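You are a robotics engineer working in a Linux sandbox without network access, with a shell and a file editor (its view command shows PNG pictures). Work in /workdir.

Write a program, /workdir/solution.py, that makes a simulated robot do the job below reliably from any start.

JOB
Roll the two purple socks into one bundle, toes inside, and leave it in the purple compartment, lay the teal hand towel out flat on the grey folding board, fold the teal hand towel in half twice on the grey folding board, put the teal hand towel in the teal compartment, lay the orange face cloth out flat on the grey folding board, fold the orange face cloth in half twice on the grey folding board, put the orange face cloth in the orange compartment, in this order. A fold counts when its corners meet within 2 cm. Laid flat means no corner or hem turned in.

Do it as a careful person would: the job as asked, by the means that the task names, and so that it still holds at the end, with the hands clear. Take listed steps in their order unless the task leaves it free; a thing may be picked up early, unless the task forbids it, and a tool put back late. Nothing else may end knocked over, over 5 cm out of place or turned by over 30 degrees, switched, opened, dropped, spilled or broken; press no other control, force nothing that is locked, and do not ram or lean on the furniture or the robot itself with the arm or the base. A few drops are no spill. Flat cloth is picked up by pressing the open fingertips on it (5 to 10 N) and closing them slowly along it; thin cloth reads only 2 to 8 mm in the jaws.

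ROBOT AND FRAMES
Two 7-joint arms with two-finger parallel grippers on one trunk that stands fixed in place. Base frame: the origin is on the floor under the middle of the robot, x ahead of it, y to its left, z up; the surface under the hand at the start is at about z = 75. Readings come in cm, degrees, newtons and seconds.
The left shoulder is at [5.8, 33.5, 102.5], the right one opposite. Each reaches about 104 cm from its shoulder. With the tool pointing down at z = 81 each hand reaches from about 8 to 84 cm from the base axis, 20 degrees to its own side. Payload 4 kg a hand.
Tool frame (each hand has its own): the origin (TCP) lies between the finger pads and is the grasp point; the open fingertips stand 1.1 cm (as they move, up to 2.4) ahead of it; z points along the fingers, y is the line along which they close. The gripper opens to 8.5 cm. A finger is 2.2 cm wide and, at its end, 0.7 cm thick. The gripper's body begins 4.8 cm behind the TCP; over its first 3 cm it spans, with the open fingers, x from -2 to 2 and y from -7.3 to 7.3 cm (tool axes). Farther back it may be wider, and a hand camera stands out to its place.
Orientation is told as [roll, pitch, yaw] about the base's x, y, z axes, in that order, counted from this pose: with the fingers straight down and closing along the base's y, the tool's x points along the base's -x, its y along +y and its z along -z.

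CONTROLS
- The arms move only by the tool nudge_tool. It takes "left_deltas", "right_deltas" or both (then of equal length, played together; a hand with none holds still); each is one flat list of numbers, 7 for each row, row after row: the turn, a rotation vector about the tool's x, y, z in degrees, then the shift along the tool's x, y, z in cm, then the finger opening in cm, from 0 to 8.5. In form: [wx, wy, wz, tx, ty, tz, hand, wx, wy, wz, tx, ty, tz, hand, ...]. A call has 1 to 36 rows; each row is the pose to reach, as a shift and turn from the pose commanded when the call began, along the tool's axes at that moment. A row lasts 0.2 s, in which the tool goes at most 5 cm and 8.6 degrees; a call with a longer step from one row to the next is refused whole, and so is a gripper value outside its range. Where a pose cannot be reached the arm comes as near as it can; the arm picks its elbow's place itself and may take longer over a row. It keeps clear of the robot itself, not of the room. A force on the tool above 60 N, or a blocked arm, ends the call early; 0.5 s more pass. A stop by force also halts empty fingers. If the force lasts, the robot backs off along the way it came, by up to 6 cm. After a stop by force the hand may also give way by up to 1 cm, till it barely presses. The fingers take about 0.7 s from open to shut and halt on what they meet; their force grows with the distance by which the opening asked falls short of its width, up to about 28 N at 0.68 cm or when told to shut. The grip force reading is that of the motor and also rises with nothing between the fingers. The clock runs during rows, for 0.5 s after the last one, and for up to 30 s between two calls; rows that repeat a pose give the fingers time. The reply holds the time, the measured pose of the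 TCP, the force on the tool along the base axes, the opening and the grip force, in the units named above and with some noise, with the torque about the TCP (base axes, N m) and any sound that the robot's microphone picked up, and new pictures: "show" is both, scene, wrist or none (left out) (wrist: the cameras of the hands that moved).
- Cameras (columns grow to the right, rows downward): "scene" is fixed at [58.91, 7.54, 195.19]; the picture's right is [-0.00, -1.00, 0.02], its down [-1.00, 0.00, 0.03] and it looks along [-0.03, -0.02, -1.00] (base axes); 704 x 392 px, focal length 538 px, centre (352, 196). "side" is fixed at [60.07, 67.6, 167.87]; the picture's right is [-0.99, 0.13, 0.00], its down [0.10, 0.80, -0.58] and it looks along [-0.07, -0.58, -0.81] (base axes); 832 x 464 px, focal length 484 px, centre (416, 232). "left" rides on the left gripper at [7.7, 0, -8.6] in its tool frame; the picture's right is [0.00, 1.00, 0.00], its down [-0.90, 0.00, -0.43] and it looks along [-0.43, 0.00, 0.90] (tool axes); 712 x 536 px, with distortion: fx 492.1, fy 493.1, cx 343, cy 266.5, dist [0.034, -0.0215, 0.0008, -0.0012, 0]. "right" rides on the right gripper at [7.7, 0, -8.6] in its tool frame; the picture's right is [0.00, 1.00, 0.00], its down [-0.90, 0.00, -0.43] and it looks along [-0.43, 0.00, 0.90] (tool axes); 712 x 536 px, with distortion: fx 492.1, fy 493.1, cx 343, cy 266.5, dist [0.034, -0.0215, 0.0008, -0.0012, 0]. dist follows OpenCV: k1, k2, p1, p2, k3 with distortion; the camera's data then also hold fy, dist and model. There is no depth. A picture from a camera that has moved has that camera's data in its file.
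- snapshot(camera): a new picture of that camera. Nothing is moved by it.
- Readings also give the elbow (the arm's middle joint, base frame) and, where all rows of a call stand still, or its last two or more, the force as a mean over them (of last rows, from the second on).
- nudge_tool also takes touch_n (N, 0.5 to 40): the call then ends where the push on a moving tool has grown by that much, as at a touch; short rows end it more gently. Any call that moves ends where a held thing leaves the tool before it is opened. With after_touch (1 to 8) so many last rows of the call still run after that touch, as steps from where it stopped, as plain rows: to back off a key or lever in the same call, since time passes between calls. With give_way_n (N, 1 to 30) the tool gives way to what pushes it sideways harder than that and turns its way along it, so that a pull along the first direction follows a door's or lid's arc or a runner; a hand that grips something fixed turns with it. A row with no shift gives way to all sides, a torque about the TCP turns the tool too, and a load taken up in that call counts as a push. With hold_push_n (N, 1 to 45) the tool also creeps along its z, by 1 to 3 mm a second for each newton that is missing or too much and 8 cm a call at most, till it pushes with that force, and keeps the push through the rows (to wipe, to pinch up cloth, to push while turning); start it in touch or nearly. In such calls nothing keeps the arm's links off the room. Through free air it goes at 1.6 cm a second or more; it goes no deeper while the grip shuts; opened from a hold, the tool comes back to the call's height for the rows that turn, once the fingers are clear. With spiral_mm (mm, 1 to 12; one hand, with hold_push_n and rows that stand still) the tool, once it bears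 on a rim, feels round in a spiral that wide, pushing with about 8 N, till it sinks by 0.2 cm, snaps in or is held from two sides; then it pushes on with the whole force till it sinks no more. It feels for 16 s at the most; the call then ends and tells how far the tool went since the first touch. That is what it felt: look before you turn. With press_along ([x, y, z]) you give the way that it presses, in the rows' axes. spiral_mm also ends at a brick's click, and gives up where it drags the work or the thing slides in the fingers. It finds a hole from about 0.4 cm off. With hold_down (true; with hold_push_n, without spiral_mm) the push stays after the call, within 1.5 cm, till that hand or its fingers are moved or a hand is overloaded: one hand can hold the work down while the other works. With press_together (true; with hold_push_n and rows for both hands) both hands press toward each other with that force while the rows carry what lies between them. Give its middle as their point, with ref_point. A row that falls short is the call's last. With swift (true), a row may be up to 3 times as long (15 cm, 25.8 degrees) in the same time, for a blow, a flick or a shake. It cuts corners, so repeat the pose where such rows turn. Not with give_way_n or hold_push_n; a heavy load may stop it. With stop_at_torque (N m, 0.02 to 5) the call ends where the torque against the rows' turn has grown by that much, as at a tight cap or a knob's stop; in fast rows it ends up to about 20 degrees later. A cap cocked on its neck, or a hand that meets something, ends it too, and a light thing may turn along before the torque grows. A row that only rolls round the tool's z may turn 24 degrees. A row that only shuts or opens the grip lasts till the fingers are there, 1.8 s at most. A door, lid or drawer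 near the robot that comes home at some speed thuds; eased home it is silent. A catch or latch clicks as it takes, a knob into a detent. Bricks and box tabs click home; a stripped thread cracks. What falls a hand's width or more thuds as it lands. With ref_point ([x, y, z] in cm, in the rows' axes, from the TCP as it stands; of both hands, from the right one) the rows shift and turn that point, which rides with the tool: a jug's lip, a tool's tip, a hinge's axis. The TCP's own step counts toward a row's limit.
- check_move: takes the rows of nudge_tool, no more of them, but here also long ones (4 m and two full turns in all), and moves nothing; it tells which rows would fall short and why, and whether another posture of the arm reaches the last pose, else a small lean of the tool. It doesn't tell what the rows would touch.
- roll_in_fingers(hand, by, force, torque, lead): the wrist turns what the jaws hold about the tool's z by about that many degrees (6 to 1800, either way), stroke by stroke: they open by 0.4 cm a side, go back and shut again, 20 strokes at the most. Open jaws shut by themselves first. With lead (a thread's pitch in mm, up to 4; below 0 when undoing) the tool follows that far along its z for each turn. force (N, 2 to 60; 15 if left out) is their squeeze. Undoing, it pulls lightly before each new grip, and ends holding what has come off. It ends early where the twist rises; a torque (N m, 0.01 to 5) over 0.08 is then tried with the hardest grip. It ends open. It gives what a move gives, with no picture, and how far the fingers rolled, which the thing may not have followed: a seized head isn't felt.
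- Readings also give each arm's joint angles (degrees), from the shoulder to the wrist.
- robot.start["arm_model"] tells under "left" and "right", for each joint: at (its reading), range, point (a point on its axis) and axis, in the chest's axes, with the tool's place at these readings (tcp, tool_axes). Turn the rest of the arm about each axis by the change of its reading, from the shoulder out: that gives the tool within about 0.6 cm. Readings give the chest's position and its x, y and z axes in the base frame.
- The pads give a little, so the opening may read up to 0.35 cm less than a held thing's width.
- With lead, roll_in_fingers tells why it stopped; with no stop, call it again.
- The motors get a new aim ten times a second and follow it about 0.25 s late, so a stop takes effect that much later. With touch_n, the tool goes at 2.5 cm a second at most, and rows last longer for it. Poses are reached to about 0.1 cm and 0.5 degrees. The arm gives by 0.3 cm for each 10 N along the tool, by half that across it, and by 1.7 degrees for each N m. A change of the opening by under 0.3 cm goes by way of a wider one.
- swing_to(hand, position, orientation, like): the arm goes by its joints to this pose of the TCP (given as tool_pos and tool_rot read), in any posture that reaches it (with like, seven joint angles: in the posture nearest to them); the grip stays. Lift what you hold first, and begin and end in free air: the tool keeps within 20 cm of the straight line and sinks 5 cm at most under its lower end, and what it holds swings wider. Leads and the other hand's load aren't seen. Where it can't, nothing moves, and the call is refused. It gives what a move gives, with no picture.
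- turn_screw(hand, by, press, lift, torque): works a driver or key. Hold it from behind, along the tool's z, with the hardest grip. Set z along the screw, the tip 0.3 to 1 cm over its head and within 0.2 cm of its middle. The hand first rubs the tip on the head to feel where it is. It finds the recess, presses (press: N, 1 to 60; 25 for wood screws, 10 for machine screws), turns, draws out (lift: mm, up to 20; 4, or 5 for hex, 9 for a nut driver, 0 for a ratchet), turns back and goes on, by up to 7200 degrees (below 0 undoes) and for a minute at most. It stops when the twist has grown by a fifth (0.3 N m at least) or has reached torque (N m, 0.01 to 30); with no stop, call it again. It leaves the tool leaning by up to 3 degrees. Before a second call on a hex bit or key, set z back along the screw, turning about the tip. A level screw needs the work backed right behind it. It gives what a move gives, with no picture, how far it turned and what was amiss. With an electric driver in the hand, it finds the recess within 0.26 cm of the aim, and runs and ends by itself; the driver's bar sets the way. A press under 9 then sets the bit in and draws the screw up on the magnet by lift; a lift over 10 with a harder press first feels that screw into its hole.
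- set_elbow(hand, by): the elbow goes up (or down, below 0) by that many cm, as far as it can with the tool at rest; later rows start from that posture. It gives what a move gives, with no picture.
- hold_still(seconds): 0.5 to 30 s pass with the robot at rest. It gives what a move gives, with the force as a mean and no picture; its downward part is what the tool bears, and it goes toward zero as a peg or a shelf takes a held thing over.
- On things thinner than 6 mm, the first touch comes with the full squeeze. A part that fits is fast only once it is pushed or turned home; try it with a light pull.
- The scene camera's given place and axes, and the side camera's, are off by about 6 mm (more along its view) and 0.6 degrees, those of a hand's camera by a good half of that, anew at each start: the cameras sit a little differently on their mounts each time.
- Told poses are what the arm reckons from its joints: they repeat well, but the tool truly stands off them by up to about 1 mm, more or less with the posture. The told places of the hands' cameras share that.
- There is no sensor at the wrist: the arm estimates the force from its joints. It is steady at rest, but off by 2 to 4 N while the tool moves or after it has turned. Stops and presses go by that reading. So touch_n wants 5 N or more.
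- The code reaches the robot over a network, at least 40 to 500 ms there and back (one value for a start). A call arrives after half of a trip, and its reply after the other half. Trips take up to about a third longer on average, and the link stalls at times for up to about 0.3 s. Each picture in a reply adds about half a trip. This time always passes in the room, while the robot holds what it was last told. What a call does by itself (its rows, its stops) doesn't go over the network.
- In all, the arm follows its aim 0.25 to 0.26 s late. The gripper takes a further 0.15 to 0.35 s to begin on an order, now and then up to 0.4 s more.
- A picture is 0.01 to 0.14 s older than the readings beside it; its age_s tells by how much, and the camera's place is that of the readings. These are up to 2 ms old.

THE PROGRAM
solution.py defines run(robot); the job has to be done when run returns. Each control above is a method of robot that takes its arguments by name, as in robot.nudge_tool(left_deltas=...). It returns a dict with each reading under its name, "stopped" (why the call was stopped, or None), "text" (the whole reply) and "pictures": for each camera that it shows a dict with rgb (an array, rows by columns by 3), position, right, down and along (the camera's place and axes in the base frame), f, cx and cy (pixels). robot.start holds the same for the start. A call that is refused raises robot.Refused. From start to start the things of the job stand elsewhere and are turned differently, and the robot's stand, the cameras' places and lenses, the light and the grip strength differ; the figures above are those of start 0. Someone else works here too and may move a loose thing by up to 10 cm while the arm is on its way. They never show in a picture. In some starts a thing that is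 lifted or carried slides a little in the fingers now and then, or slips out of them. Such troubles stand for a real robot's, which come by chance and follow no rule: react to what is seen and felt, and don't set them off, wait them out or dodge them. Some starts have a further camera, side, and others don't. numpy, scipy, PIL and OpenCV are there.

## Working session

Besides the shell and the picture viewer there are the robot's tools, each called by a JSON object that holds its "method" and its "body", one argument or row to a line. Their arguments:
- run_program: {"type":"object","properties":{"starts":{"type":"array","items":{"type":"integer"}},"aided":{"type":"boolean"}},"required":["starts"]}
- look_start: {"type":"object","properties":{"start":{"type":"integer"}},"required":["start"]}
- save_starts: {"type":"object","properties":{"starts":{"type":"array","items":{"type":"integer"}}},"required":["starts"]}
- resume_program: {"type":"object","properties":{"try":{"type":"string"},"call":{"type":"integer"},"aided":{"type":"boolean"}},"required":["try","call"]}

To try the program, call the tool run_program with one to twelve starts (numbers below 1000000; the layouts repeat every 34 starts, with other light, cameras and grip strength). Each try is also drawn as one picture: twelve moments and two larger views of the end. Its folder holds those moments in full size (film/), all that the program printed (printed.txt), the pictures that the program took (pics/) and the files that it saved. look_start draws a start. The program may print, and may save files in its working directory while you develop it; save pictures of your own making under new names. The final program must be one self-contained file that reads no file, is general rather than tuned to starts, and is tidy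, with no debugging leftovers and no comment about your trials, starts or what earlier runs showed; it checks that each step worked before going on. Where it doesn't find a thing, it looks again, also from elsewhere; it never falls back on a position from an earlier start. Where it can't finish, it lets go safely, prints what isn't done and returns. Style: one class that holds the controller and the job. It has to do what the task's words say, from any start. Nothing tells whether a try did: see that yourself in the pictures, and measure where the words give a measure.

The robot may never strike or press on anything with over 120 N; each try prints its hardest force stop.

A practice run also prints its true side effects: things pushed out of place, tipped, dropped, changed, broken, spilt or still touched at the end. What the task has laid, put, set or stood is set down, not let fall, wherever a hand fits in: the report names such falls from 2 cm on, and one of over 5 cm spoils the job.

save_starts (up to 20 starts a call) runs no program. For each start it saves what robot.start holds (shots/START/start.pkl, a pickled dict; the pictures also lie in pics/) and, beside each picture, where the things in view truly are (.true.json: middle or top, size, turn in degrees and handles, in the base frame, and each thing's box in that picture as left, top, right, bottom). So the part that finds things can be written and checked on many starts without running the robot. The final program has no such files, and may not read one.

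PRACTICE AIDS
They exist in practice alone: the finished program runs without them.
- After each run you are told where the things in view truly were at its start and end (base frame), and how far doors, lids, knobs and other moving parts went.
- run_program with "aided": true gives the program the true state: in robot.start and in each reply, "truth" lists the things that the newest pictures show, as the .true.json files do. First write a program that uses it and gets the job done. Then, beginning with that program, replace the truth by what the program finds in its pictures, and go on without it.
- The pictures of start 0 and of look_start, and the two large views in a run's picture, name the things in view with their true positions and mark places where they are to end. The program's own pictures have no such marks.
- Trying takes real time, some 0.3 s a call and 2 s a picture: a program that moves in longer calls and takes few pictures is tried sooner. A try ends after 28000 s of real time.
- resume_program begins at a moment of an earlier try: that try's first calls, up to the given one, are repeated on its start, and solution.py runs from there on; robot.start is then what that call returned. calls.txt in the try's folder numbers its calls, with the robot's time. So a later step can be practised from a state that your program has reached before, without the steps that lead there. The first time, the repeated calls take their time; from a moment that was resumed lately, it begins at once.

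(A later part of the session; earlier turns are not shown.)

```bash
cd /workdir/dev; cat c_see.py d_socks.py
```

```text
    # Pictures

    def camera(self, name, corrected=True):
        """A camera's last picture with its place and axes (right, down, along) in the board's frame."""
        picture = self.state['pictures'][name]
        axes = self.axes.T @ np.stack([picture[k] for k in ('right', 'down', 'along')], 1)
        place = self.local(*picture['position'])
        if corrected and name in self.mount:
            place, axes = self.remounted(place, axes, self.mount[name])
        return picture, place, axes

    @staticmethod
    def remounted(place, axes, error):
        return place + axes @ error[:3], axes @ Rotation.from_rotvec(error[3:], degrees=True).as_matrix()

    def sample(self, name, points, corrected=True):
        """What a camera shows at these points: log colour, and how steeply each is seen (0 where it isn't)."""
        picture, place, axes = self.camera(name, corrected)
        rays = (points - place).astype('f4')
        x, y, depth = np.moveaxis(rays @ axes.astype('f4'), -1, 0)
        x, y = (np.clip(k / np.maximum(depth, 1e-3), -3, 3) for k in (x, y))
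        r2 = x * x + y * y
        seen = (depth > 1) & (r2 < 2.5)
        if name in HANDS:
            seen &= (y < 0.09) | (np.abs(x) < 0.27) & (self.grip[name] > 8)
        if 'dist' in picture:
            k1, k2, p1, p2, k3 = map(float, picture['dist'])
            q = 1 + r2 * (k1 + r2 * (k2 + r2 * k3))
            x, y = x * q + 2 * p1 * x * y + p2 * (r2 + 2 * x * x), y * q + p1 * (r2 + 2 * y * y) + 2 * p2 * x * y
        col, row = picture['cx'] + picture['f'] * x, picture['cy'] + picture.get('fy', picture['f']) * y
        height, width = picture['rgb'].shape[:2]
        seen &= (col > 1) & (col < width - 2) & (row > 1) & (row < height - 2)
        smooth = cv2.GaussianBlur(picture['rgb'].astype('f4'), (0, 0), 0.7)
        colour = np.log(cv2.remap(smooth, col.astype('f4'), row.astype('f4'), cv2.INTER_LINEAR) + 4)
        return colour - self.white.get(name, 0), seen * -rays[..., 2] / np.linalg.norm(rays, axis=-1)

    def chart(self, cameras, z, anew=True):
        """Join the cameras' last pictures into one plan of the table at height z, with the mat's grey as zero."""
        if anew:
            self.plan, self.steep, self.crease = np.zeros(GRID.shape, 'f4'), np.zeros(U.shape, 'f4'), np.zeros(U.shape, 'f4')
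        for name in cameras:
            colour, steep = self.sample(name, GRID + z * UP)
            better, both = steep > self.steep, (np.minimum(steep, self.steep) > 0.7)
            if area(both) > 50:
                colour += np.median(self.plan[both] - colour[both])
            self.plan[better] = colour[better]
            self.crease[better] = ndimage.gaussian_gradient_magnitude(colour.mean(-1), 1.0)[better] / CELL
            self.steep = np.maximum(self.steep, steep)
        self.seen = self.steep > 0

    def tints(self):
        r, g, b = np.moveaxis(cv2.GaussianBlur(self.plan, (0, 0), 0.8), -1, 0)
        return r - g, b - g, g

    def coloured(self, colour):
        """Where the plan shows the colour of the socks or of one of the cloths."""
        red, blue, light = self.tints()
        if colour == 'purple':
            mask = (red + blue > 0.3) & (red > 0.05) & (blue > 0.12)
        elif colour == 'orange':
            mask = (red - blue > np.where(ON_MAT, 0.5, 0.8)) & (red > 0.2)
        else:
            mask = (red < -0.2) & (blue > -0.25)
        mask = morph(mask & self.seen & (light > -2.2), cv2.MORPH_OPEN, 0.15)
        if colour == 'teal' and mask.any():
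            total, weight = (cv2.blur(k.astype('f4'), (41, 41)) for k in (light * mask, mask))
            mask |= morph(mask, cv2.MORPH_CLOSE, 1.5) & (light > total / (weight + 1e-6) + 0.12)
        return mask

    def eye(self, hand, target, height):
        """A pose from which the hand's camera looks at target, from straight above if the arm reaches."""
        target, yaw = at(target, 0), 90 * SIDE[hand]
        outward = heading(target - self.shoulder(hand))
        for lean in sorted(range(-30, 66, 3), key=abs):
            axes = tilt(outward, lean) @ attitude(yaw, 25.5, -yaw)
            point = target - axes @ (height * CAMERA_AIM + CAMERA)
            if self.reaches(hand, point, axes):
                break
        return point, axes, OPEN

    def park(self, hand):
        return self.eye(hand, vec(np.clip(self.local(52, 0, 0)[0], -12, 0), 33 * SIDE[hand]), 38)

    def look(self, z, targets=(vec(-2, 18), vec(-2, -18)), height=39.0):
        """Chart the board with both hands' cameras."""
        self.travel({h: self.eye(h, target, height) for h, target in zip(HANDS, targets)}, show='wrist')
        self.need_pictures(HANDS)
        self.chart(HANDS, z)

    def look_at(self, hand, target, z, height=36.0, anew=True):
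        """Chart a place with one hand's camera; the other hand makes room."""
        poses = {h: self.eye(h, target, height) if h == hand else self.park(h) for h in HANDS}
        self.travel(poses, show='wrist')
        self.need_pictures([hand])
        self.chart([hand], z, anew)

    def need_pictures(self, cameras):
        pictures = dict(self.state.get('pictures') or {})
        for name in cameras:
            if name not in pictures:
                pictures.update(self.call('snapshot', camera=name)['pictures'])
        self.state['pictures'] = pictures

    def moved(self, hands, colour, mask):
        """Whether the hands' cameras show a thing to lie otherwise than in mask."""
        self.need_pictures(hands)
        self.chart(hands, 0.6)
        near = np.zeros(U.shape, bool)
        for h in hands:
            near |= np.linalg.norm(GRID - at(self.tip(h), 0), axis=-1) < 8
        return area(morph((self.coloured(colour) != mask) & near & self.seen, cv2.MORPH_OPEN, 0.8)) > 6

    # Finding the board and the compartments

    def survey(self):
        for hand in HANDS:
            if self.wound_up(hand):
                self.swing(hand, self.pos(hand), self.rot(hand))
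        self.state['pictures'] = self.robot.start['pictures']
        if not self.spot_board():
            for hand in HANDS:
                self.swing(hand, vec(38, 48 * SIDE[hand], 108), attitude(45 * SIDE[hand]))
            self.state['pictures'] = {}
            self.need_pictures(self.robot.start['pictures'])
            if not self.spot_board():
                raise GaveUp('the folding board was not found')
        self.touch_board()
        self.calibrate()

    def spot_board(self):
        """Find roughly, by the fixed cameras, a grey oblong with purple on it and wood round it."""
        x, y = np.meshgrid(np.arange(0, 130, 0.5), np.arange(-110, 130, 0.5), indexing='ij')
        fixed = [name for name in self.state['pictures'] if name not in HANDS]
        warm, purple = np.zeros(x.shape, 'f4'), np.zeros(x.shape, 'f4')
        for name in fixed:
            colour, steep = self.sample(name, np.stack([x, y, 0 * x + 76], -1))
            r, g, b = np.moveaxis(colour, -1, 0)
            warm += (r - b > 0.2) * (steep > 0) / len(fixed)
            purple += (r + b - 2 * g > 0.3) * (b > g) * (steep > 0) / len(fixed)
        best = (0.0,)
        dx, dy = np.meshgrid(*[np.arange(-32, 32.1, 0.5)] * 2, indexing='ij')
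        for yaw in range(-88, 90, 2):
            c, s, _ = way(yaw)
            out = np.maximum(np.abs(dx * c + dy * s) - MAT[0], np.abs(dy * c - dx * s) - MAT[1]) + 0.5
            ring, brim, inside = ((k / k.sum()).astype('f4') for k in ((out > 0) & (out < 2.5), (out <= 0) & (out > -2.5), out <= 0))
            score = cv2.filter2D(warm, -1, ring - brim - inside) + cv2.filter2D(purple, -1, inside)
            k = np.unravel_index(np.argmax(score), score.shape)
            best = max(best, (float(score[k]), x[k], y[k], yaw))
        self.spot_score = best[0]
        if best[0] < 0.45:
            return False
        self.origin, self.axes = vec(best[1], best[2], 76), turn(UP, best[3])
        for name in fixed:
            self.balance(name)
        self.chart(fixed[:1], 0)
        return True

    def balance(self, name):
        """Take the colour in which a camera shows the mat as its white."""
        self.white.pop(name, None)
        colour, steep = self.sample(name, GRID[::5, ::5])
        r, g, b = np.moveaxis(colour, -1, 0)
        grey = ON_MAT[::5, ::5] & (steep > 0) & (np.abs(r + b - 2 * g) < 0.15) & (r - b < 0.15) & (g > 4)
        if grey.sum() > 50:
            self.white[name] = np.median(colour[grey], 0)

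    def touch_board(self):
        """Feel the board's height on a bare spot."""
        bare = ndimage.distance_transform_edt(ON_MAT & ~self.coloured('purple')) * CELL
        hand = self.nearer_hand(0 * UP)
        spot = GRID.reshape(-1, 3)[np.argmax(np.minimum(bare, 5) - 0.01 * np.linalg.norm(GRID - self.shoulder(hand), axis=-1))]
        point, axes = self.fit(hand, spot + 2.5 * UP, attitude(90 * SIDE[hand]))
        self.travel({h: (point + 2 * UP, axes, 0) if h == hand else self.park(h) for h in HANDS})
        self.move({hand: [(point,), (), ()]})
        if not self.move({hand: [(point - 6 * UP,)]}, step=0.3, touch_n=7):
            self.move({hand: [()] * 4}, hold_push_n=5)
            self.origin[2] += (self.pos(hand) - over(0 * UP, self.rot(hand), 0))[2]

    def mat_edges(self, hand):
        """Rays, in the camera's axes, to the mat's edges: for each edge its normal and the rays."""
        _, place, axes = self.camera(hand, False)
        across, found = np.arange(-3, 3.01, 0.05), []
        for k in range(4):
            normal, along = way(90 * k), way(90 * k + 90)
            feet = MAT[k % 2] * normal + np.arange(3 - MAT[1 - k % 2], MAT[1 - k % 2] - 3, 0.5)[:, None] * along
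            colour, steep = self.sample(hand, feet[:, None] + across[:, None] * normal, False)
            warmth = ndimage.gaussian_filter1d(colour[..., 0] - colour[..., 2], 1.0, axis=1)
            points = []
            for foot, profile, seen in zip(feet, warmth, steep > 0):
                i = np.argmax(profile > 0.28)
                if 12 < i < len(across) - 8 and seen[i - 12:i + 8].all() and np.abs(profile[i - 12:i - 6]).max() < 0.1:
                    points.append(foot + np.interp(0.28, profile[i - 1:i + 1], across[i - 1:i + 1]) * normal)
            if len(points) > 8:
                found.append((hand, place, axes, k, (np.array(points) - place) @ axes))
        return found

    def calibrate(self):
        """Fit the board's place and the mounting errors of the hands' cameras to the mat's edges in several views."""
        edges = []
        for view in range(3):
            if view == 0:
                poses = {h: self.eye(h, vec(-2, 16 * SIDE[h]), 39) for h in HANDS}
            else:
                poses = {h: (*self.fit(h, vec((-1, -12)[view - 1], 17 * SIDE[h], 18), attitude((180, 20)[view - 1] * SIDE[h]), OPEN), OPEN)
                         for h in HANDS}
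            self.travel(poses, show='wrist')
            self.need_pictures(HANDS)
            for h in HANDS:
                if view == 0:
                    self.balance(h)
                edges += self.mat_edges(h)
        if len({edge[3] for edge in edges}) < 4:
            raise GaveUp('the edges of the folding board were not found')

        def misfit(x):
            parts = [np.r_[8 * (x[3:5] - MAT), x[5:]] * 0.28]
            for hand, place, axes, k, rays in edges:
                place, axes = self.remounted(place, axes, x[5:11] if hand == 'left' else x[11:])
                rays = rays @ axes.T
                hits = place - rays * place[2] / rays[:, 2:]
                parts.append((hits - at(x, 0)) @ way(90 * k + x[2]) - x[3 + k % 2])
            return np.concatenate(parts)

        self.fitted = optimize.least_squares(misfit, np.r_[0, 0, 0, MAT, np.zeros(12)], loss='soft_l1', f_scale=0.08)
        x = self.fitted.x
        self.mount = {'left': x[5:11], 'right': x[11:]}
        self.origin, self.axes = self.origin + self.axes @ at(x, 0), self.axes @ turn(UP, x[2])

    def compartments(self):
        """The floors of the three compartments in the plan, by colour."""
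        red, blue, light = self.tints()
        floors = {'purple': (red + blue > 0.35) & (blue > 0.15), 'teal': (red < -0.3) & (blue > -0.25),
                  'orange': (red - blue > 1.0)}
        found = {}
        for colour, mask in floors.items():
            for part in blobs(morph(mask & self.seen & ~AT_BOARD, cv2.MORPH_OPEN, 0.5), 100):
                _, size, _ = cv2.minAreaRect(outline(part)[:, :2].astype('f4'))
                if area(part) > 0.8 * size[0] * size[1]:
                    found.setdefault(colour, []).append(box(part))
        return found

    def find_sorter(self):
        """Find the three compartments that lie side by side: by a fixed camera or a hand's, then from close by."""
        def side_by_side():
            found = self.compartments()
            for purple in found.get('purple', []):
                near = {c: min(found[c], key=lambda k: length(k.mean(0) - purple.mean(0))) for c in found}
                if len(near) == 3 and all(length(k.mean(0) - purple.mean(0)) < 24 for k in near.values()):
                    return near
            return None

        self.need_pictures(['scene'])
        self.balance('scene')
        self.chart(['scene'], FLOOR)
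        rough = side_by_side()
        places = [(np.min(list(rough.values()), (0, 1)) + np.max(list(rough.values()), (0, 1))) / 2] if rough else []
        for place in places + [vec(0, -42, 0), vec(0, 42, 0)]:
            hand = self.nearer_hand(place)
            for u in (-8.5, 8.5):
                self.look_at(hand, place + vec(u, 2 * SIDE[hand], 0), FLOOR, 40, anew=u < 0)
            self.bins = side_by_side() or rough
            if self.bins:
                return
        raise GaveUp('the compartments were not found')

    def check_sorter(self, colour):
        """Look whether an empty compartment still stands where it was found; if not, find the sorter anew."""
        self.view_compartment(colour)
        floor = within(self.bins[colour], 0.8) & self.seen
        if area(floor & self.coloured(colour)) < 0.9 * area(floor):
            self.find_sorter()

    def view_compartment(self, colour):
        middle = self.bins[colour].mean(0)
        hand = self.nearer_hand(middle)
        corner = self.bins[colour][HANDS.index(hand)]
        self.look_at(hand, vec(middle[0] - 1.5, corner[1] - 6 * SIDE[hand], 0), FLOOR + 1.5, 40)

    def contents(self, colour):
        """The mask of the thing in the compartment of its own colour, which is paler than the floor; or None."""
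        red, blue, light = self.tints()
        depth = np.dstack([red, blue]) @ TINT[colour] / length(TINT[colour]) ** 2
        pale, inside = light - 1.5 * depth, within(self.bins[colour], 0.3) & self.seen
        if area(inside) < 100:
            return None
        parts = blobs(morph(inside & (pale > np.percentile(pale[inside], 75) - PALER[colour]), cv2.MORPH_OPEN, 0.35), 30)
        return parts[0] if parts and 0.6 < np.median(depth[parts[0]]) < 1.15 else None

    def loose(self, colour):
        """Where the plan shows the socks or a cloth, leaving out their compartment's floor and the things beyond it."""
        sorter = np.mean(list(self.bins.values()), (0, 1))
        mask = self.coloured(colour) & ~within(self.bins[colour], -1.0) & (V * np.sign(sorter[1]) < abs(sorter[1]) + 17)
        contents = self.contents(colour)
        return mask if contents is None else morph(mask | contents, cv2.MORPH_CLOSE, 0.8)

    def search(self, colour, places):
        """Look at these places in turn; gives the middle of the socks or the cloth where they show, or None."""
        for place in places:
            self.look_at(self.nearer_hand(place), place, 0.5, 40)
            parts = blobs(self.loose(colour), 40)
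            if parts:
                return GRID[parts[0]].mean(0)
        return None

    # Socks

    @staticmethod
    def sock_ends(mask):
        """The toe and the cuff of a sock: for each the middle of the end and the direction into the sock."""
        points, ends = GRID[mask][::3], []
        end = points.mean(0)
        for _ in range(2):
            end = points[np.argmax(np.linalg.norm(points - end, axis=1))]
            near = points[np.linalg.norm(points - end, axis=1) < 17]
            inward = unit(near.mean(0) - end)
            for _ in range(5):
                depth = (near - end) @ inward
                first, second = (near[np.argsort(np.abs(depth - k))[:800]].mean(0) for k in (6, 12))
                inward = unit(second - first)
            depth = (near - first) @ inward
            ends.append((np.sum(depth < depth.min() + 2), first + depth.min() * inward, inward))
        return [end[1:] for end in sorted(ends, key=lambda end: end[0])]

    def stack_socks(self):
        """Lay the farther sock on the nearer one; gives the toe end and the heading of the foot."""
        lower, moves = None, []
        for _ in range(8):
            self.look(0.3)
            socks = blobs(self.coloured('purple') & AT_BOARD, 120)
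            if len(socks) > 1:
                lower, upper = sorted(socks[:2], key=lambda mask: U[mask].mean())
                carry, moves = GRID[lower].mean(0) - GRID[upper].mean(0), []
                for source, goal, depth in zip(self.sock_ends(upper), self.sock_ends(lower), (5.5, 2.5)):
                    aside = 2.6 * np.sign(np.cross(source[1], carry)[2])
                    places = [end + depth * inward + aside * np.cross(UP, inward) for end, inward in (source, goal)]
                    moves.append((*places, heading(source[1]), wrap(heading(goal[1]) - heading(source[1]))))
                self.carry_sock(dict(zip(HANDS, sorted(moves, key=lambda move: -move[0][1]))))
            elif socks:
                astray = socks[0] * (0 if lower is None else ndimage.distance_transform_edt(~lower) * CELL)
                if astray.max() < 4.5:
                    toe, _ = self.sock_ends(socks[0])
                    return toe[0], heading(toe[1])
                farthest = GRID.reshape(-1, 3)[np.argmax(astray)]
                spot = GRID[socks[0] & (np.linalg.norm(GRID - farthest, axis=-1) < 4)].mean(0)
                _, goal, along, _ = min(moves, key=lambda move: length(move[1] - spot))
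                goal = goal if length(goal - spot) < 20 else min(GRID[lower][::20], key=lambda p: length(p - spot))
                self.carry_sock({self.nearer_hand(spot, goal): (spot, goal, along, 0)})
        raise GaveUp('the socks could not be laid on each other')

    def carry_sock(self, moves):
        """Pinch a sock and lay it elsewhere; moves: for each hand the spot, its goal, the sock's heading and its turn."""
        grips = {h: (at(spot, 0.3), attitude(self.wrist_yaw(h, along + 90, 180)), 2.5, 0 * UP) for h, (spot, _, along, _) in moves.items()}
        if self.pinch(grips, ('purple', self.coloured('purple'))):
            paths = {}
            for h, (_, goal, _, twist) in moves.items():
                axes = turn(UP, twist) @ grips[h][1]
                paths[h] = [(self.pos(h) + 4 * UP,), self.fit(h, at(goal, 4.2), axes), self.fit(h, at(goal, 1.0), axes)]
            self.move(paths, step=2.5)
        self.let_go(moves)

    def roll_socks(self, rear, course):
        """Turn the toe end over and over toward the cuffs; gives the bundle's place and the heading of the last turn."""
        hand = 'left' if way(course)[1] > 0 else 'right'
        anchor, turns = vec(np.clip(self.local(56, 0, 0)[0], -9, -4), -6 * SIDE[hand], 0), 0

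        def square(course, lean=0.0):
            return attitude(course + 90 * SIDE[hand], lean, course + 180)

        for _ in range(14):
            view = at(rear + 4 * way(course) + 1.5 * way(course + 90 * SIDE[hand]), 15)
            self.travel({h: (*self.fit(h, view, square(course)), OPEN) if h == hand else self.park(h) for h in HANDS}, show='wrist')
            self.need_pictures([hand])
            self.chart([hand], 0.8)
            socks = blobs(self.coloured('purple') & AT_BOARD, 20)
            if not socks:
                self.look(0.8)
                socks = blobs(self.coloured('purple') & AT_BOARD, 20)
                if not socks:
                    break
            points, ahead, across = GRID[socks[0]], way(course), way(course + 90)
            near = points[np.linalg.norm(points - rear, axis=1) < 6 + max(6, np.linalg.norm(points - rear, axis=1).min())] - rear
            depth = near @ ahead
            rear = rear + np.percentile(depth, 1) * ahead + (near[depth < np.percentile(depth, 1) + 3] @ across).mean() * across
            reach, width = 4.5 + 0.5 * turns, min(4.5 + 0.4 * turns, 7.5)
            hinge = rear + reach * ahead
            onward = (np.abs(np.linalg.norm(points - hinge, axis=1) - 7) < 1) & ((points - hinge) @ ahead > 2)
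            if np.percentile((points - rear) @ ahead, 99) < reach + 4:
                return points.mean(0), course
            bend = np.clip(wrap(heading(points[onward].mean(0) - hinge) - course), -25, 25) if onward.sum() > 100 else 0.0
            if not self.pinch({hand: (rear + (width / 2 - 1) * ahead, square(course), width, 0 * UP)}, push=6):
                self.let_go([hand])
                continue
            back = -np.clip((hinge - anchor) @ ahead, 0, reach) * ahead if abs(course) < 80 else 0 * UP
            held, hinge, onto = self.tip(hand) + back, hinge + back, way(course + bend)
            self.move({hand: [(self.pos(hand) + back + 1.2 * UP,),
                              self.fit(hand, at(0.6 * held + 0.4 * hinge, 0.6 * reach), square(course)),
                              self.fit(hand, at(hinge + 0.5 * onto, reach - 0.5), square(course + bend / 2, 8)),
                              self.fit(hand, at(hinge + (reach - 2) * onto, 0.5 + 0.3 * turns), square(course + bend, 15)), ()]}, step=2)
            self.let_go([hand], self.state[hand + '_opening'] + 2, 0.25 * UP, 3 * onto)
            rear, course, turns = hinge, course + bend, turns + 1
        raise GaveUp('the socks could not be rolled up')

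    def stow_socks(self, place, course):
        """Carry the bundle to its compartment and set it down on its loose end."""
        self.check_sorter('purple')
        goal = self.bins['purple'].mean(0)
        hand = self.nearer_hand(place, goal)
        for _ in range(5):
            self.look_at(hand, place, 2.0, 32)
            parts = blobs(self.loose('purple'), 20)
            if not parts:
                place = self.search('purple', [goal / 2, vec(0, 0, 0), -goal / 2])
                if place is None:
                    break
                continue
            place, yaw = GRID[parts[0]].mean(0), self.wrist_yaw(hand, course + 90, 180)
            if area(parts[0]) > 230:
                raise GaveUp('the socks do not lie in one bundle')
            if not self.pinch({hand: (at(place, 0.3), attitude(yaw), OPEN, 0 * UP)}, ('purple', self.coloured('purple')), push=5):
                self.let_go([hand], OPEN)
                continue
            twist = wrap(90 - course, 0, 180)
            axes, trail = attitude(yaw + twist), way(course + twist)
            self.move({hand: [(self.pos(hand) + 8 * UP,), self.fit(hand, at(goal + 4 * trail, 8), axes),
                              self.fit(hand, at(goal + 2.5 * trail, 3.5), axes), self.fit(hand, at(goal, FLOOR + 0.4), axes), ()]}, step=3)
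            self.let_go([hand], 7.0)
            self.view_compartment('purple')
            bundle = self.contents('purple')
            if bundle is not None and area(bundle) > 60:
                return
        raise GaveUp('the sock bundle could not be put in its compartment')
```

```bash
cd /workdir/dev; cat e_cloth.py
```

```text
    # Laying a cloth flat

    def cloth(self, colour):
        """The mask of the cloth where it lies on the board, or None."""
        parts = blobs(self.coloured(colour) & AT_BOARD, 40)
        return parts[0] if parts else None

    def corners(self, colour, mask):
        """The pointed places of an outline, each with the chance that it is one of the cloth's own corners.

        An own corner is square, lies far out, has plain cloth behind it and no deep shadow beside it, as a fold has.
        """
        rim, found = outline(mask), []
        creases = GRID[morph(mask, cv2.MORPH_ERODE, 0.5) & (self.crease > 0.3)]
        unseen = GRID[morph(mask, cv2.MORPH_DILATE, 0.3) & ~(self.seen & AT_BOARD)]
        tangent, light = np.roll(rim, -4, 0) - np.roll(rim, 4, 0), ndimage.gaussian_filter(self.plan.mean(-1), 0.7)
        outward = np.cross(tangent / (np.linalg.norm(tangent, axis=1)[:, None] + 1e-9), UP)
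        shade = light[cell(rim + 0.2 * outward)] - light[cell(rim + 0.9 * outward)]
        ahead, behind = np.roll(rim, -18, 0) - rim, np.roll(rim, 18, 0) - rim
        angles = np.degrees(np.arctan2(np.cross(ahead, behind)[:, 2], (ahead * behind).sum(1))) % 360
        middle = GRID[mask].mean(0)
        for i in np.flatnonzero((angles == ndimage.minimum_filter1d(angles, 31, mode='wrap')) & (angles < 140)):
            around, beside = np.roll(rim, -i, 0) - rim[i], np.roll(shade, -i)
            edges = [unit(around[s * 28] - around[s * 6]) for s in (1, -1)]
            spread, point = (abs(wrap(heading(a) - heading(b))) for a, b in (edges, around[[5, -5]]))
            plain = np.sort(np.r_[np.linalg.norm(creases - rim[i], axis=1), [6.0] * 9])[8]
            cut = (np.linalg.norm(unseen - rim[i], axis=1) < 1.5).any()
            odds = (0.86 + 0.56 * min(plain, 3.5) + 5.5 * length(rim[i] - middle) / np.hypot(*CLOTH_SIZE[colour]) - 1.3 * cut
                    - 0.011 * abs(spread - 86) - 0.035 * point - 1.8 * (np.median(beside[12:42]) + np.median(beside[-42:-12])))
            found.append({'index': i, 'place': rim[i], 'inward': unit(edges[0] + edges[1]), 'plain': plain, 'held': False,
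                          'hems': [heading(around[s * 50] - around[s * 6]) for s in (1, -1)], 'merit': 1 / (1 + np.exp(-odds))})
        return found

    def fetch(self, colour):
        """Lift the cloth out of the tray, or from where it lies, and trail it onto the board."""
        sorter = np.mean(list(self.bins.values()), (0, 1))
        places = [vec(0, -41 * np.sign(sorter[1]), 0), vec(0, sorter[1], 0), vec(-16, 12, 0), vec(-16, -12, 0)]
        for attempt in range(6):
            place = self.search(colour, places)
            if place is None:
                continue
            hand = self.nearer_hand(place)
            self.look_at(hand, place + vec(0, 6 * SIDE[hand], 0), 0.5, 34)
            parts = [m for m in blobs(self.loose(colour), 40) if length(GRID[m].mean(0) - place) < 15]
            if not parts:
                continue
            depth = ndimage.distance_transform_edt(parts[0]) * CELL
            points = GRID[depth >= min(2.6 + 0.5 * attempt, depth.max())]
            toward = vec(-1, SIDE[hand], 0) if length(place - sorter) < 20 else -at(np.sign(points.mean(0)), 0)
            grip = at(points[np.argmax(points @ toward)], FLOOR + 0.6), attitude(90 * SIDE[hand]), 4.0, 0 * UP
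            if self.pinch({hand: grip}, (colour, self.coloured(colour))):
                self.trail(hand, colour)
                return
            self.let_go([hand])
        raise GaveUp(f'the {colour} cloth could not be found and picked up')

    def trail(self, hand, colour):
        """Let the cloth hang from one hand, then lay it across the board, low end first."""
        other = HANDS[hand == 'left']
        self.travel({other: self.park(other)})
        hang, side = np.hypot(*CLOTH_SIZE[colour]) - 4, SIDE[hand]
        axes, start = attitude(90 * side, 20, -90 * side), self.tip(hand)
        end = min(hang / 2 - 1, 17.0)
        path = [at(start, max(start[2], 18)), vec(np.clip(start[0], -7, -2), start[1], hang), vec(-2, (end - hang + 5) * side, hang + 1)]
        laying = [vec(-2, (end - hang + 7) * side, hang - 6), vec(-2, (end - 6) * side, 7), vec(-2, end * side, 1.2)]
        self.move({hand: [self.fit(hand, p, axes) for p in path] + [(), ()] + [self.fit(hand, p, axes) for p in laying]})
        self.last_held, self.missed = [self.tip(hand)], []
        self.let_go([hand], 4.0)

    def misses(self, place):
        return sum(length(place - p) < 4 for p in self.missed)

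    def pick_pair(self, colour, mask):
        """Two corners by which to hang the cloth, at best the ends of a long edge; and whether that edge lies free."""
        rim, (long, short) = outline(mask), CLOTH_SIZE[colour]
        corners = [c for c in self.corners(colour, mask) if -MAT[0] - 3 < c['place'][0] < MAT[0] + 1]
        nearly_flat = area(mask) > 0.78 * long * short
        for place in self.last_held if corners and not nearly_flat else []:
            corner = min(corners, key=lambda c: length(c['place'] - place) - 3 * c['merit'])
            corner['held'] |= length(corner['place'] - place) < 7
        curtain = len(self.last_held) == 2
        diagonal = curtain and length(self.last_held[0] - self.last_held[1]) > long - 2
        best = (-np.inf, None)
        for one in corners:
            for other in corners:
                chord = other['place'] - one['place']
                span, along = length(chord), unit(chord)
                arc = np.roll(rim, -one['index'], 0)[:(other['index'] - one['index']) % len(rim)]
                if length(chord + 4.2 * (other['inward'] - one['inward'])) < 14 or 2 * len(arc) > len(rim):
                    continue
                misfit, held = abs(0.1 * len(arc) - long), one['held'] + other['held']
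                edge = misfit < 4 and np.abs(np.cross(arc - one['place'], along)[:, 2]).max() < 4.5
                score = (0, 0.6 * diagonal, -4)[held] - 0.14 * min(misfit, 15) - 2.5 * np.clip(span - long - nearly_flat, 0, 2)
                score += 2.3 * curtain * along[1] ** 2 - 0.9 * (long > short + 5 and abs(span - short) < 2.5)
                for corner, course in ((one, heading(chord)), (other, heading(-chord))):
                    score += 3 * corner['merit'] - 0.03 * min([45] + [abs(wrap(hem - course)) for hem in corner['hems']])
                    score -= 1.5 * self.misses(corner['place']) + 0.25 * nearly_flat * max(4.5 - corner['plain'], 0)
                if score > best[0]:
                    best = score, (one, other, edge)
        return best[1]

    def edge_grip(self, point, inward, yaw, depth, cant, sideways=None):
        """A grip with one finger off the cloth's edge at point and the other on the cloth."""
        spare = 0.9
        axes = tilt(heading(inward), cant) @ attitude(yaw, 0 if sideways is None else 12, 0 if sideways is None else heading(sideways))
        return at(point + (depth - spare) / 2 * inward, 0.25), axes, depth + spare, (depth + spare) / 2 * inward

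    def lay_line(self, colour):
        """How far to the left of the board's middle a cloth is laid: toward the robot's middle, away from the sorter."""
        room = max(MAT[1] - 2 - CLOTH_SIZE[colour][0] / 2, 0)
        return 0.7 * np.clip(self.local(60, 0, 0)[1], -room, room) - 0.6 * np.sign(self.bins[colour][0, 1])

    def spread(self, colour, one, other, edge):
        """Hang the cloth taut between both hands and lay it down like a curtain."""
        long, short = CLOTH_SIZE[colour]
        inward = heading(other['place'] - one['place']) + 90
        held = dict(zip(HANDS, sorted((one, other), key=lambda c: -c['place'][1])))
        line, grips = heading(held['left']['place'] - held['right']['place']), {}
        for h, corner in held.items():
            yaw, along, misses = line - 90 + 90 * SIDE[h], line + 90 + 90 * SIDE[h], self.misses(corner['place'])
            bend = min((wrap(hem - along) for hem in corner['hems']), key=abs)
            if edge and corner['merit'] > 0.6 and corner['plain'] > 3.5 and abs(bend) < 30 and not misses:
                grips[h] = self.edge_grip(corner['place'] + 1.6 * way(along + bend), way(inward + bend), yaw + bend, 2.4, 4, way(along + bend))
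            else:
                spot = corner['place'] + (4.2 + 0.7 * misses) * corner['inward']
                grips[h] = at(spot, 0.6), attitude(yaw, 12, along), min(4.8 + 1.5 * misses, 8), 0 * UP
        gap = length(grips['left'][0] - grips['right'][0])
        for h, (tip, axes, width, shift) in grips.items():
            grips[h] = tip, tilt(line + 90 + 90 * SIDE[h], np.clip(3 * (20 - gap), 0, 18)) @ axes, width, shift

        def carry(*stations, **options):
            return self.move({h: [self.fit(h, centre + SIDE[h] * span / 2 * way(line),
                                           attitude(line - 90 + 90 * SIDE[h], np.clip(72 - 3 * span, 12, 30), line + 90 + 90 * SIDE[h]))
                                  for centre, line, span in stations] + [()] for h in HANDS}, **options)

        if self.pinch(grips, (colour, self.coloured(colour))):
            self.move({h: [(self.pos(h) + 3 * UP,), (), ()] for h in HANDS}, step=1.5)
        if not all(map(self.holds, HANDS)):
            self.missed += [held[h]['place'] for h in HANDS if not self.holds(h)]
            self.move({h: [(self.pos(h) - np.clip(self.tip(h)[2] - 1.5, 0, 2.5) * self.holds(h) * UP,)] for h in HANDS})
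            self.let_go(HANDS, 4.5)
            return
        centre, span = (self.tip('left') + self.tip('right')) / 2, max(length(self.tip('left') - self.tip('right')) - 2, 14)
        hang, v = short - 1.5 if edge else short + 5, self.lay_line(colour)
        high = vec(4, v, hang + 6)
        carry((at(centre, 9), line, span), ((at(centre, 9) + high) / 2, (line + 90) / 2, span), (high, 90, span))
        most = long - 2.5 if edge else np.hypot(long, short) - 5
        if all(map(self.holds, HANDS)) and most > span:
            self.move({h: [(self.pos(h) + vec(0, SIDE[h] * (most - span) / 2, 0),)] for h in HANDS}, step=0.4, touch_n=5, retries=0)
        span = length(self.tip('left') - self.tip('right'))
        self.note('span', span)
        for h in HANDS:
            if self.holds(h) and not all(map(self.holds, HANDS)):
                self.trail(h, colour)
                return
        end = -12.5 if edge else -11.0
        profile = ((11.5, hang + 5), (11.5, hang), (-2.5, 9.5), (end + 2, 2.6), (end, 0.7))
        carry(*[(vec(u, v, z), 90, min(span - 1, 36)) for u, z in profile], step=3)
        self.last_held, self.missed = [vec(end, v + SIDE[h] * span / 2, 0) for h in HANDS], []
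        self.let_go(HANDS, 3.6, vec(-1.8, 0, 0))

    def lies_flat(self, colour, mask):
        """Whether the cloth shows whole with sharp corners, square to the board, long side across, and all on the board."""
        long, short = CLOTH_SIZE[colour]
        corners, rim = box(mask), outline(mask)
        sides = np.linalg.norm(corners - np.roll(corners, -1, 0), axis=1)
        blunt = []
        for corner in corners:
            around = np.roll(rim, -np.argmin(np.linalg.norm(rim - corner, axis=1)), 0) - corner
            blunt.append(abs(wrap(heading(around[22]) - heading(around[-22]))))
        self.note('sides', sides, area(mask), np.array(blunt), corners[:, :2].ravel())
        return (area(mask) > 0.955 * long * short and np.abs(sides - (long, short, long, short)).max() < 1.4 and max(blunt) < 112
                and abs(wrap(heading(corners[0] - corners[1]) - 90)) < 12 and corners[:, 0].max() < 15
                and (np.abs(corners[:, :2]) < np.add(MAT, 0.6)).all())

    def flatten(self, colour):
        """Spread the cloth until it lies flat; gives its corners."""
        for _ in range(30):
            self.look(0.5)
            mask = self.cloth(colour)
            if mask is None:
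                self.fetch(colour)
            elif self.lies_flat(colour, mask):
                self.last_held, self.missed = [], []
                return box(mask)
            else:
                pair = self.pick_pair(colour, mask)
                if pair is None or len(self.missed) > 3:
                    self.shake_out(colour, mask)
                else:
                    self.spread(colour, *pair)
        raise GaveUp(f'the {colour} cloth could not be laid flat')

    def shake_out(self, colour, mask):
        """Lift the cloth by one corner and trail it anew."""
        corners = self.corners(colour, mask) or [{'place': GRID[mask].mean(0), 'inward': 0 * UP, 'merit': 0}]
        corner = max(corners, key=lambda c: c['merit'] - 0.4 * self.misses(c['place']) - 0.1 * max(c['place'][0] - 13, 0))
        misses = self.misses(corner['place'])
        spot = corner['place'] + (4.2 + 0.7 * misses) * corner['inward']
        hand = self.nearer_hand(spot, 0 * UP)
        other = HANDS[hand == 'left']
        self.travel({other: self.park(other)})
        if self.pinch({hand: (at(spot, 0.6), attitude(90 * SIDE[hand]), min(4.8 + 1.5 * misses, 8), 0 * UP)}):
            self.trail(hand, colour)
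        else:
            self.missed.append(corner['place'])
            self.let_go([hand], 4.5)
```

```bash
cd /workdir/dev; cat f_fold.py g_job.py
```

```text
    # Folding

    def top_corner(self, mask, corner, outward):
        """The corner of the uppermost layer, bounded by the shadows along its hems, near a corner of the outline."""
        near = mask & (np.linalg.norm(GRID - corner, axis=-1) < 11)
        crease = ndimage.gaussian_filter(self.crease, 1.0)
        plain = near & (crease < np.median(crease[near]) + 0.125)
        middle = blobs(morph(plain, cv2.MORPH_OPEN, 1.3), 5)
        if not middle:
            return corner - 5 * outward
        points = GRID[ndimage.binary_dilation(middle[0], iterations=12, mask=plain)]
        return points[np.argmax(points @ outward)] + 0.4 * outward

    def layer_corners(self, mask, k, expected, drag):
        """Where the layers' corners lie at the near corner k of a folded cloth, the lowest first.

        The uppermost is seen; the others follow it by their shares in drag, and are bounded by the outline.
        """
        rim, outward = outline(mask), facing(box(mask), k)
        diagonal = unit(outward.sum(0))
        corner = rim[np.argmax(rim @ diagonal)]
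        layers = expected + np.outer(drag, self.top_corner(mask, corner, diagonal) - expected[-1])
        for direction in outward:
            reach, out = np.max(rim[np.linalg.norm(rim - corner, axis=1) < 3.0] @ direction), layers @ direction
            bounded = np.minimum(out[:-1], reach + 0.1)
            if reach > out[-1] + 0.7:
                bounded[np.argmax(out[:-1])] = reach - 0.05
            layers[:-1] += np.outer(bounded - out[:-1], direction)
        return layers

    def has_size(self, mask, colour, shares):
        """Whether a mask is an oblong whose sides are about these shares of the cloth's."""
        if mask is None:
            return False
        corners, sides = box(mask), np.multiply(CLOTH_SIZE[colour], shares)
        found = np.linalg.norm(corners - np.roll(corners, -1, 0), axis=1).reshape(2, 2).mean(0)
        return np.abs(found - sides).max() < 3.5 and area(mask) > 0.85 * np.prod(found)

    def turn_over(self, grips, goals, cant, height, full):
        """Carry the held edges in an arc to their goals and brush them down; whether they stayed in the fingers.

        Jaws that read less than full have let some cloth slip through, and go that much farther.
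        """
        starts = {h: at(self.tip(h), 0) for h in goals}
        courses = {h: unit(goals[h] - starts[h]) for h in goals}

        def axes(h, share):
            return tilt(heading(courses[h]), -cant * (1 + share)) @ grips[h][1]

        def arc(h, stations):
            chord = goals[h] - starts[h]
            return [self.fit(h, starts[h] + f * chord + (z * length(chord) / 2 + f * height) * UP, axes(h, f)) for f, z in stations]

        self.move({h: arc(h, ((0.08, 0.3), (0.3, 0.72), (0.55, 0.82), (0.8, 0.52))) for h in goals}, step=2.5)
        self.note('late')
        goals = {h: goals[h] + np.clip(6.5 * (full - self.state[h + '_opening']), -0.3, 1.6) * courses[h] for h in goals}
        self.move({h: arc(h, ((0.95, 0.16), (1, 0))) + [()] for h in goals}, step=2.5)
        held, release = all(map(self.holds, goals)), {}
        self.note('put')
        for h, goal in goals.items():
            point, level = self.fit(h, at(goal + 4.2 * courses[h], height - 0.2), axes(h, 0), 5.0)
            release[h] = [(None, None, 5.0), (), (), (point, level), (point + 0.5 * courses[h] + 2 * UP,), (point + 6 * UP,)]
        self.move(release, step=2.2)
        return held

    def fold_first(self, colour, flat, lead):
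        """Bring the two far corners onto the near ones, shifted by lead; whether both were held all the way."""
        grips, goals = {}, {}
        for h, (far, near, far_other, near_other) in zip(HANDS, (flat[[3, 0, 2, 1]], flat[[2, 1, 3, 0]])):
            inward, along = unit(near - far), unit(far_other - far)
            grips[h] = self.edge_grip(far + 1.6 * along, inward, wrap(heading(inward) - 180) + 90 * SIDE[h], 2.7, 4, along)
            goals[h] = near + lead + 1.6 * unit(near_other - near) - 3.1 * inward
        if not self.pinch(grips, (colour, self.coloured(colour))):
            self.let_go(HANDS)
            return False
        self.note('pinched')
        return self.turn_over(grips, goals, 4, 1.7, 0.42)

    def stroke(self, strokes):
        """Slide the upper layer along with closed fingertips; strokes: for each hand the corner, its facing and its shift."""
        poses = {}
        for h, (corner, outward, shift) in strokes.items():
            spot = corner - (3.2 + 4 * (outward @ shift < -0.7 * max(length(shift), 1))) @ outward
            poses[h] = self.fit(h, at(spot, 0.9), attitude(90 * SIDE[h], 12 * (len(strokes) - 1), -90 * SIDE[h]))
        self.travel({h: (poses[h][0] + 4 * UP, poses[h][1], 0) if h in poses else self.park(h) for h in HANDS})
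        self.move({h: [poses[h]] for h in poses}, step=1.5)
        self.move({h: [()] * 4 + [(self.pos(h) + 1.25 * shift + 0.5 * unit(shift),), (), ()] for h, (_, _, shift) in strokes.items()},
                  step=0.4, hold_push_n=2)
        self.move({h: [(self.pos(h) + 1 * UP,), (self.pos(h) + 6 * UP,)] for h in poses})

    def true_up(self, colour, pairs, lead):
        """Stroke the halved cloth till its corners meet; gives the pair of corners at each end, or None."""
        drags = [(0, 1), (0, 1)]
        for strokes_left in range(4, -1, -1):
            self.look(1.0, (pairs[0][0] + vec(2, -1.5, 0), pairs[1][0] + vec(2, 1.5, 0)), 36)
            mask = self.cloth(colour)
            if not self.has_size(mask, colour, (1, 0.5)):
                return None
            pairs, strokes = [self.layer_corners(mask, k, pairs[k], drags[k]) for k in (0, 1)], {}
            for k, (lower, upper) in enumerate(pairs):
                if length(lower + lead - upper) > (0.7 if strokes_left > 2 else 1.0):
                    strokes[HANDS[k]] = upper, facing(box(mask), k), lower + lead - upper
            gap, drags = max(map(widest, pairs)), [(0.55 * (h in strokes), 1) for h in HANDS]
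            self.note('first', np.array(pairs)[..., :2].ravel(), gap)
            if not strokes or not strokes_left or gap > 6:
                return pairs if gap < 1.9 else None
            self.stroke(strokes)

    def fold_second(self, colour, pairs, stay):
        """Bring one end of the halved cloth onto the other (stay: 0 where the left end stays, 1 for the right).

        Gives where the four corners should then lie, or None if the end was not gripped.
        """
        hand, other, half, shown = HANDS[1 - stay], HANDS[stay], box(self.cloth(colour)), self.coloured(colour)
        ends = [pair.mean(0) - 3.0 * facing(half, stay)[0] for pair in pairs]
        inward, moving = unit(ends[stay] - ends[1 - stay]), pairs[1 - stay]
        margin = abs((moving[1] - moving[0]) @ inward) / 2
        grips = {hand: self.edge_grip(ends[1 - stay] - margin * inward, inward, wrap(heading(inward) + 90, 150 * SIDE[hand], 180), 3.6, 8)}
        self.travel({other: self.park(other)})
        if not self.pinch(grips, (colour, shown)):
            self.let_go([hand])
            return None
        self.note('pinched')
        self.turn_over(grips, {hand: ends[stay] - (3.8 - margin) * inward}, 8, 2.6, 0.68)
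        skew = (facing(half, 1 - stay) @ (moving[1] - moving[0]) + (-0.3, 2.0)) @ facing(half, stay)
        return np.vstack([pairs[stay], pairs[stay].mean(0) + skew / 2, pairs[stay].mean(0) - skew / 2])

    def view_packet(self, colour, stay, expected, drag):
        """Look at the quartered cloth; gives its four corners, or None if it has lost its shape."""
        self.look_at(HANDS[stay], expected[0] + vec(2, -3 * SIDE[HANDS[stay]], 0), 1.6, 36)
        mask = self.cloth(colour)
        return self.layer_corners(mask, stay, expected, drag) if self.has_size(mask, colour, (0.5, 0.5)) else None

    def fold(self, colour, flat, stay):
        """Fold the flat cloth in half twice; gives its four corners, the lowest first, or None.

        The inner layer takes the shorter way round the second fold, so the first fold leads by half of that.
        """
        lead = 0.95 * facing(flat, stay)[1]
        if not self.fold_first(colour, flat, lead):
            return None
        pairs = [np.array([corner, corner]) - 0.15 * facing(flat, stay)[0] for corner in flat[:2]]
        for _ in range(3):
            pairs = self.true_up(colour, pairs, lead)
            if pairs is None:
                return None
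            expected = self.fold_second(colour, pairs, stay)
            if expected is not None:
                return self.view_packet(colour, stay, expected, (0, 0, 1, 1))
        return None

    # Putting a cloth away

    def grip_packet(self, colour, stay, layers):
        """Pinch the quartered cloth by its four corners together; gives its outline's corners and the corners' places, or None."""
        hand, way_of = HANDS[stay], self.P['stow']
        for _ in range(3):
            layers = self.view_packet(colour, stay, layers, (1, 1, 1, 1))
            if layers is None:
                break
            packet = box(self.cloth(colour))
            inward, middle = -unit(facing(packet, stay).sum(0)), layers.mean(0)
            edge = middle + np.min((layers - middle) @ inward) * inward
            on_board = (np.abs(edge - inward)[:2] < np.add(MAT, 0.3)).all()
            grip = self.edge_grip(edge, inward, heading(inward) + 90 * SIDE[hand], way_of['depth'], way_of['cant'] if on_board else 8)
            self.note('before', dict(packet=packet, edge=edge, on_board=on_board))
            if self.pinch({hand: grip}, (colour, self.coloured(colour))):
                return packet, layers
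            self.let_go([hand], 6.0)
        return None

    def stow_cloth(self, colour, stay, layers):
        """Carry the quartered cloth hanging and lay it in its compartment; gives its four corners there, or None."""
        hand, way_of = HANDS[stay], self.P['stow']
        self.check_sorter(colour)
        gripped = self.grip_packet(colour, stay, layers)
        if gripped is None:
            return None
        self.note('pinched')
        (packet, layers), walls, spot, axes = gripped, self.destination(colour), at(self.tip(hand), 0), self.rot(hand)
        tail, square = packet[2 + stay] - spot, facing(walls, stay)
        hang = length(tail)
        lifting = [at(spot + f * tail, z * hang) for f, z in ((0.02, 0.25), (0.2, 0.6), (0.5, 0.9))] + [at(spot + 0.6 * tail, hang + 5)]
        self.move({hand: [self.fit(hand, p, axes) for p in lifting] + [()]}, step=2.3)
        self.note('hanging')
        twist = turn(UP, wrap(heading(square[0]) - heading(facing(packet, stay)[0])))
        spare = max(length(walls[0] - walls[1]) - length(packet[0] - packet[1]) - 7, 0) / 2
        goal = walls.mean(0) + twist @ (spot - packet.mean(0)) + (0.2, spare) @ square
        tail, axes, back, floor = twist @ tail, twist @ axes, unit(square.sum(0)), self.floor_z()
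        laying = ((1, hang + 5 - floor), (1, hang + 0.5), (0.5, 0.75 * hang), (0.22, 0.42 * hang + 1), (0.06, way_of['height'] + 1.3), (0, way_of['height']))
        if self.holds(hand):
            self.move({hand: [self.fit(hand, at(goal + f * tail, floor + z), axes) for f, z in laying] + [()]}, step=2, show='wrist')
        self.note('put', dict(goal=goal, expected=goal + (packet - spot) @ twist.T))
        self.release(hand, back, way_of)
        return self.view_stowed(colour, stay, layers @ twist.T)

    def destination(self, colour):
        return self.bins[colour]

    def floor_z(self):
        return FLOOR

    def release(self, hand, back, way_of):
        point = self.pos(hand) + 2.5 * back + 0.6 * UP
        swept = point + way_of['sweep'] * back + 0.3 * UP
        self.move({hand: [((self.pos(hand) + point) / 2, None, 2.5), (point, None, 5.0), (), (), (), (swept,), (swept + 2 * UP,), (swept + 6 * UP,)]}, step=2.2)

    def view_stowed(self, colour, stay, layers):
        self.view_compartment(colour)
        mask = self.contents(colour)
        return self.layer_corners(mask, stay, layers, (1, 1, 1, 1)) if self.has_size(mask, colour, (0.5, 0.5)) else None

    # The job

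    def put_socks_away(self):
        self.stow_socks(*self.roll_socks(*self.stack_socks()))

    def put_cloth_away(self, colour):
        """Lay a cloth flat, fold it and stow it; begin again whenever its corners are seen too far apart."""
        stay = HANDS.index(self.nearer_hand(self.bins[colour].mean(0)))
        for limit in GAP_LIMITS:
            layers = self.fold(colour, self.flatten(colour), stay)
            if layers is not None and widest(layers) < limit:
                layers = self.stow_cloth(colour, stay, layers)
                if layers is not None and widest(layers) < limit + 0.3:
                    return
        raise GaveUp(f'the {colour} cloth could not be folded and put in its compartment')

    def clear_hands(self):
        """Set down on the board whatever is held and take both hands out of the way."""
        holding = [h for h in HANDS if self.holds(h)]
        if holding:
            self.move({h: [self.fit(h, vec(-4, 10 * SIDE[h], z), self.rot(h)) for z in (max(self.tip(h)[2], 10), 2)] for h in holding})
            self.let_go(holding, 6.0)
        self.travel({h: self.park(h) for h in HANDS})

    def run(self):
        left = ['the purple socks', 'the teal hand towel', 'the orange face cloth']
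        try:
            self.survey()
            self.find_sorter()
            self.put_socks_away()
            left.pop(0)
            for colour in CLOTH_SIZE:
                self.put_cloth_away(colour)
                left.pop(0)
        except Exception as trouble:
            print(f'Stopped: {trouble}. Not done: {", ".join(left)}.')
        if self.bins:
            self.clear_hands()
```

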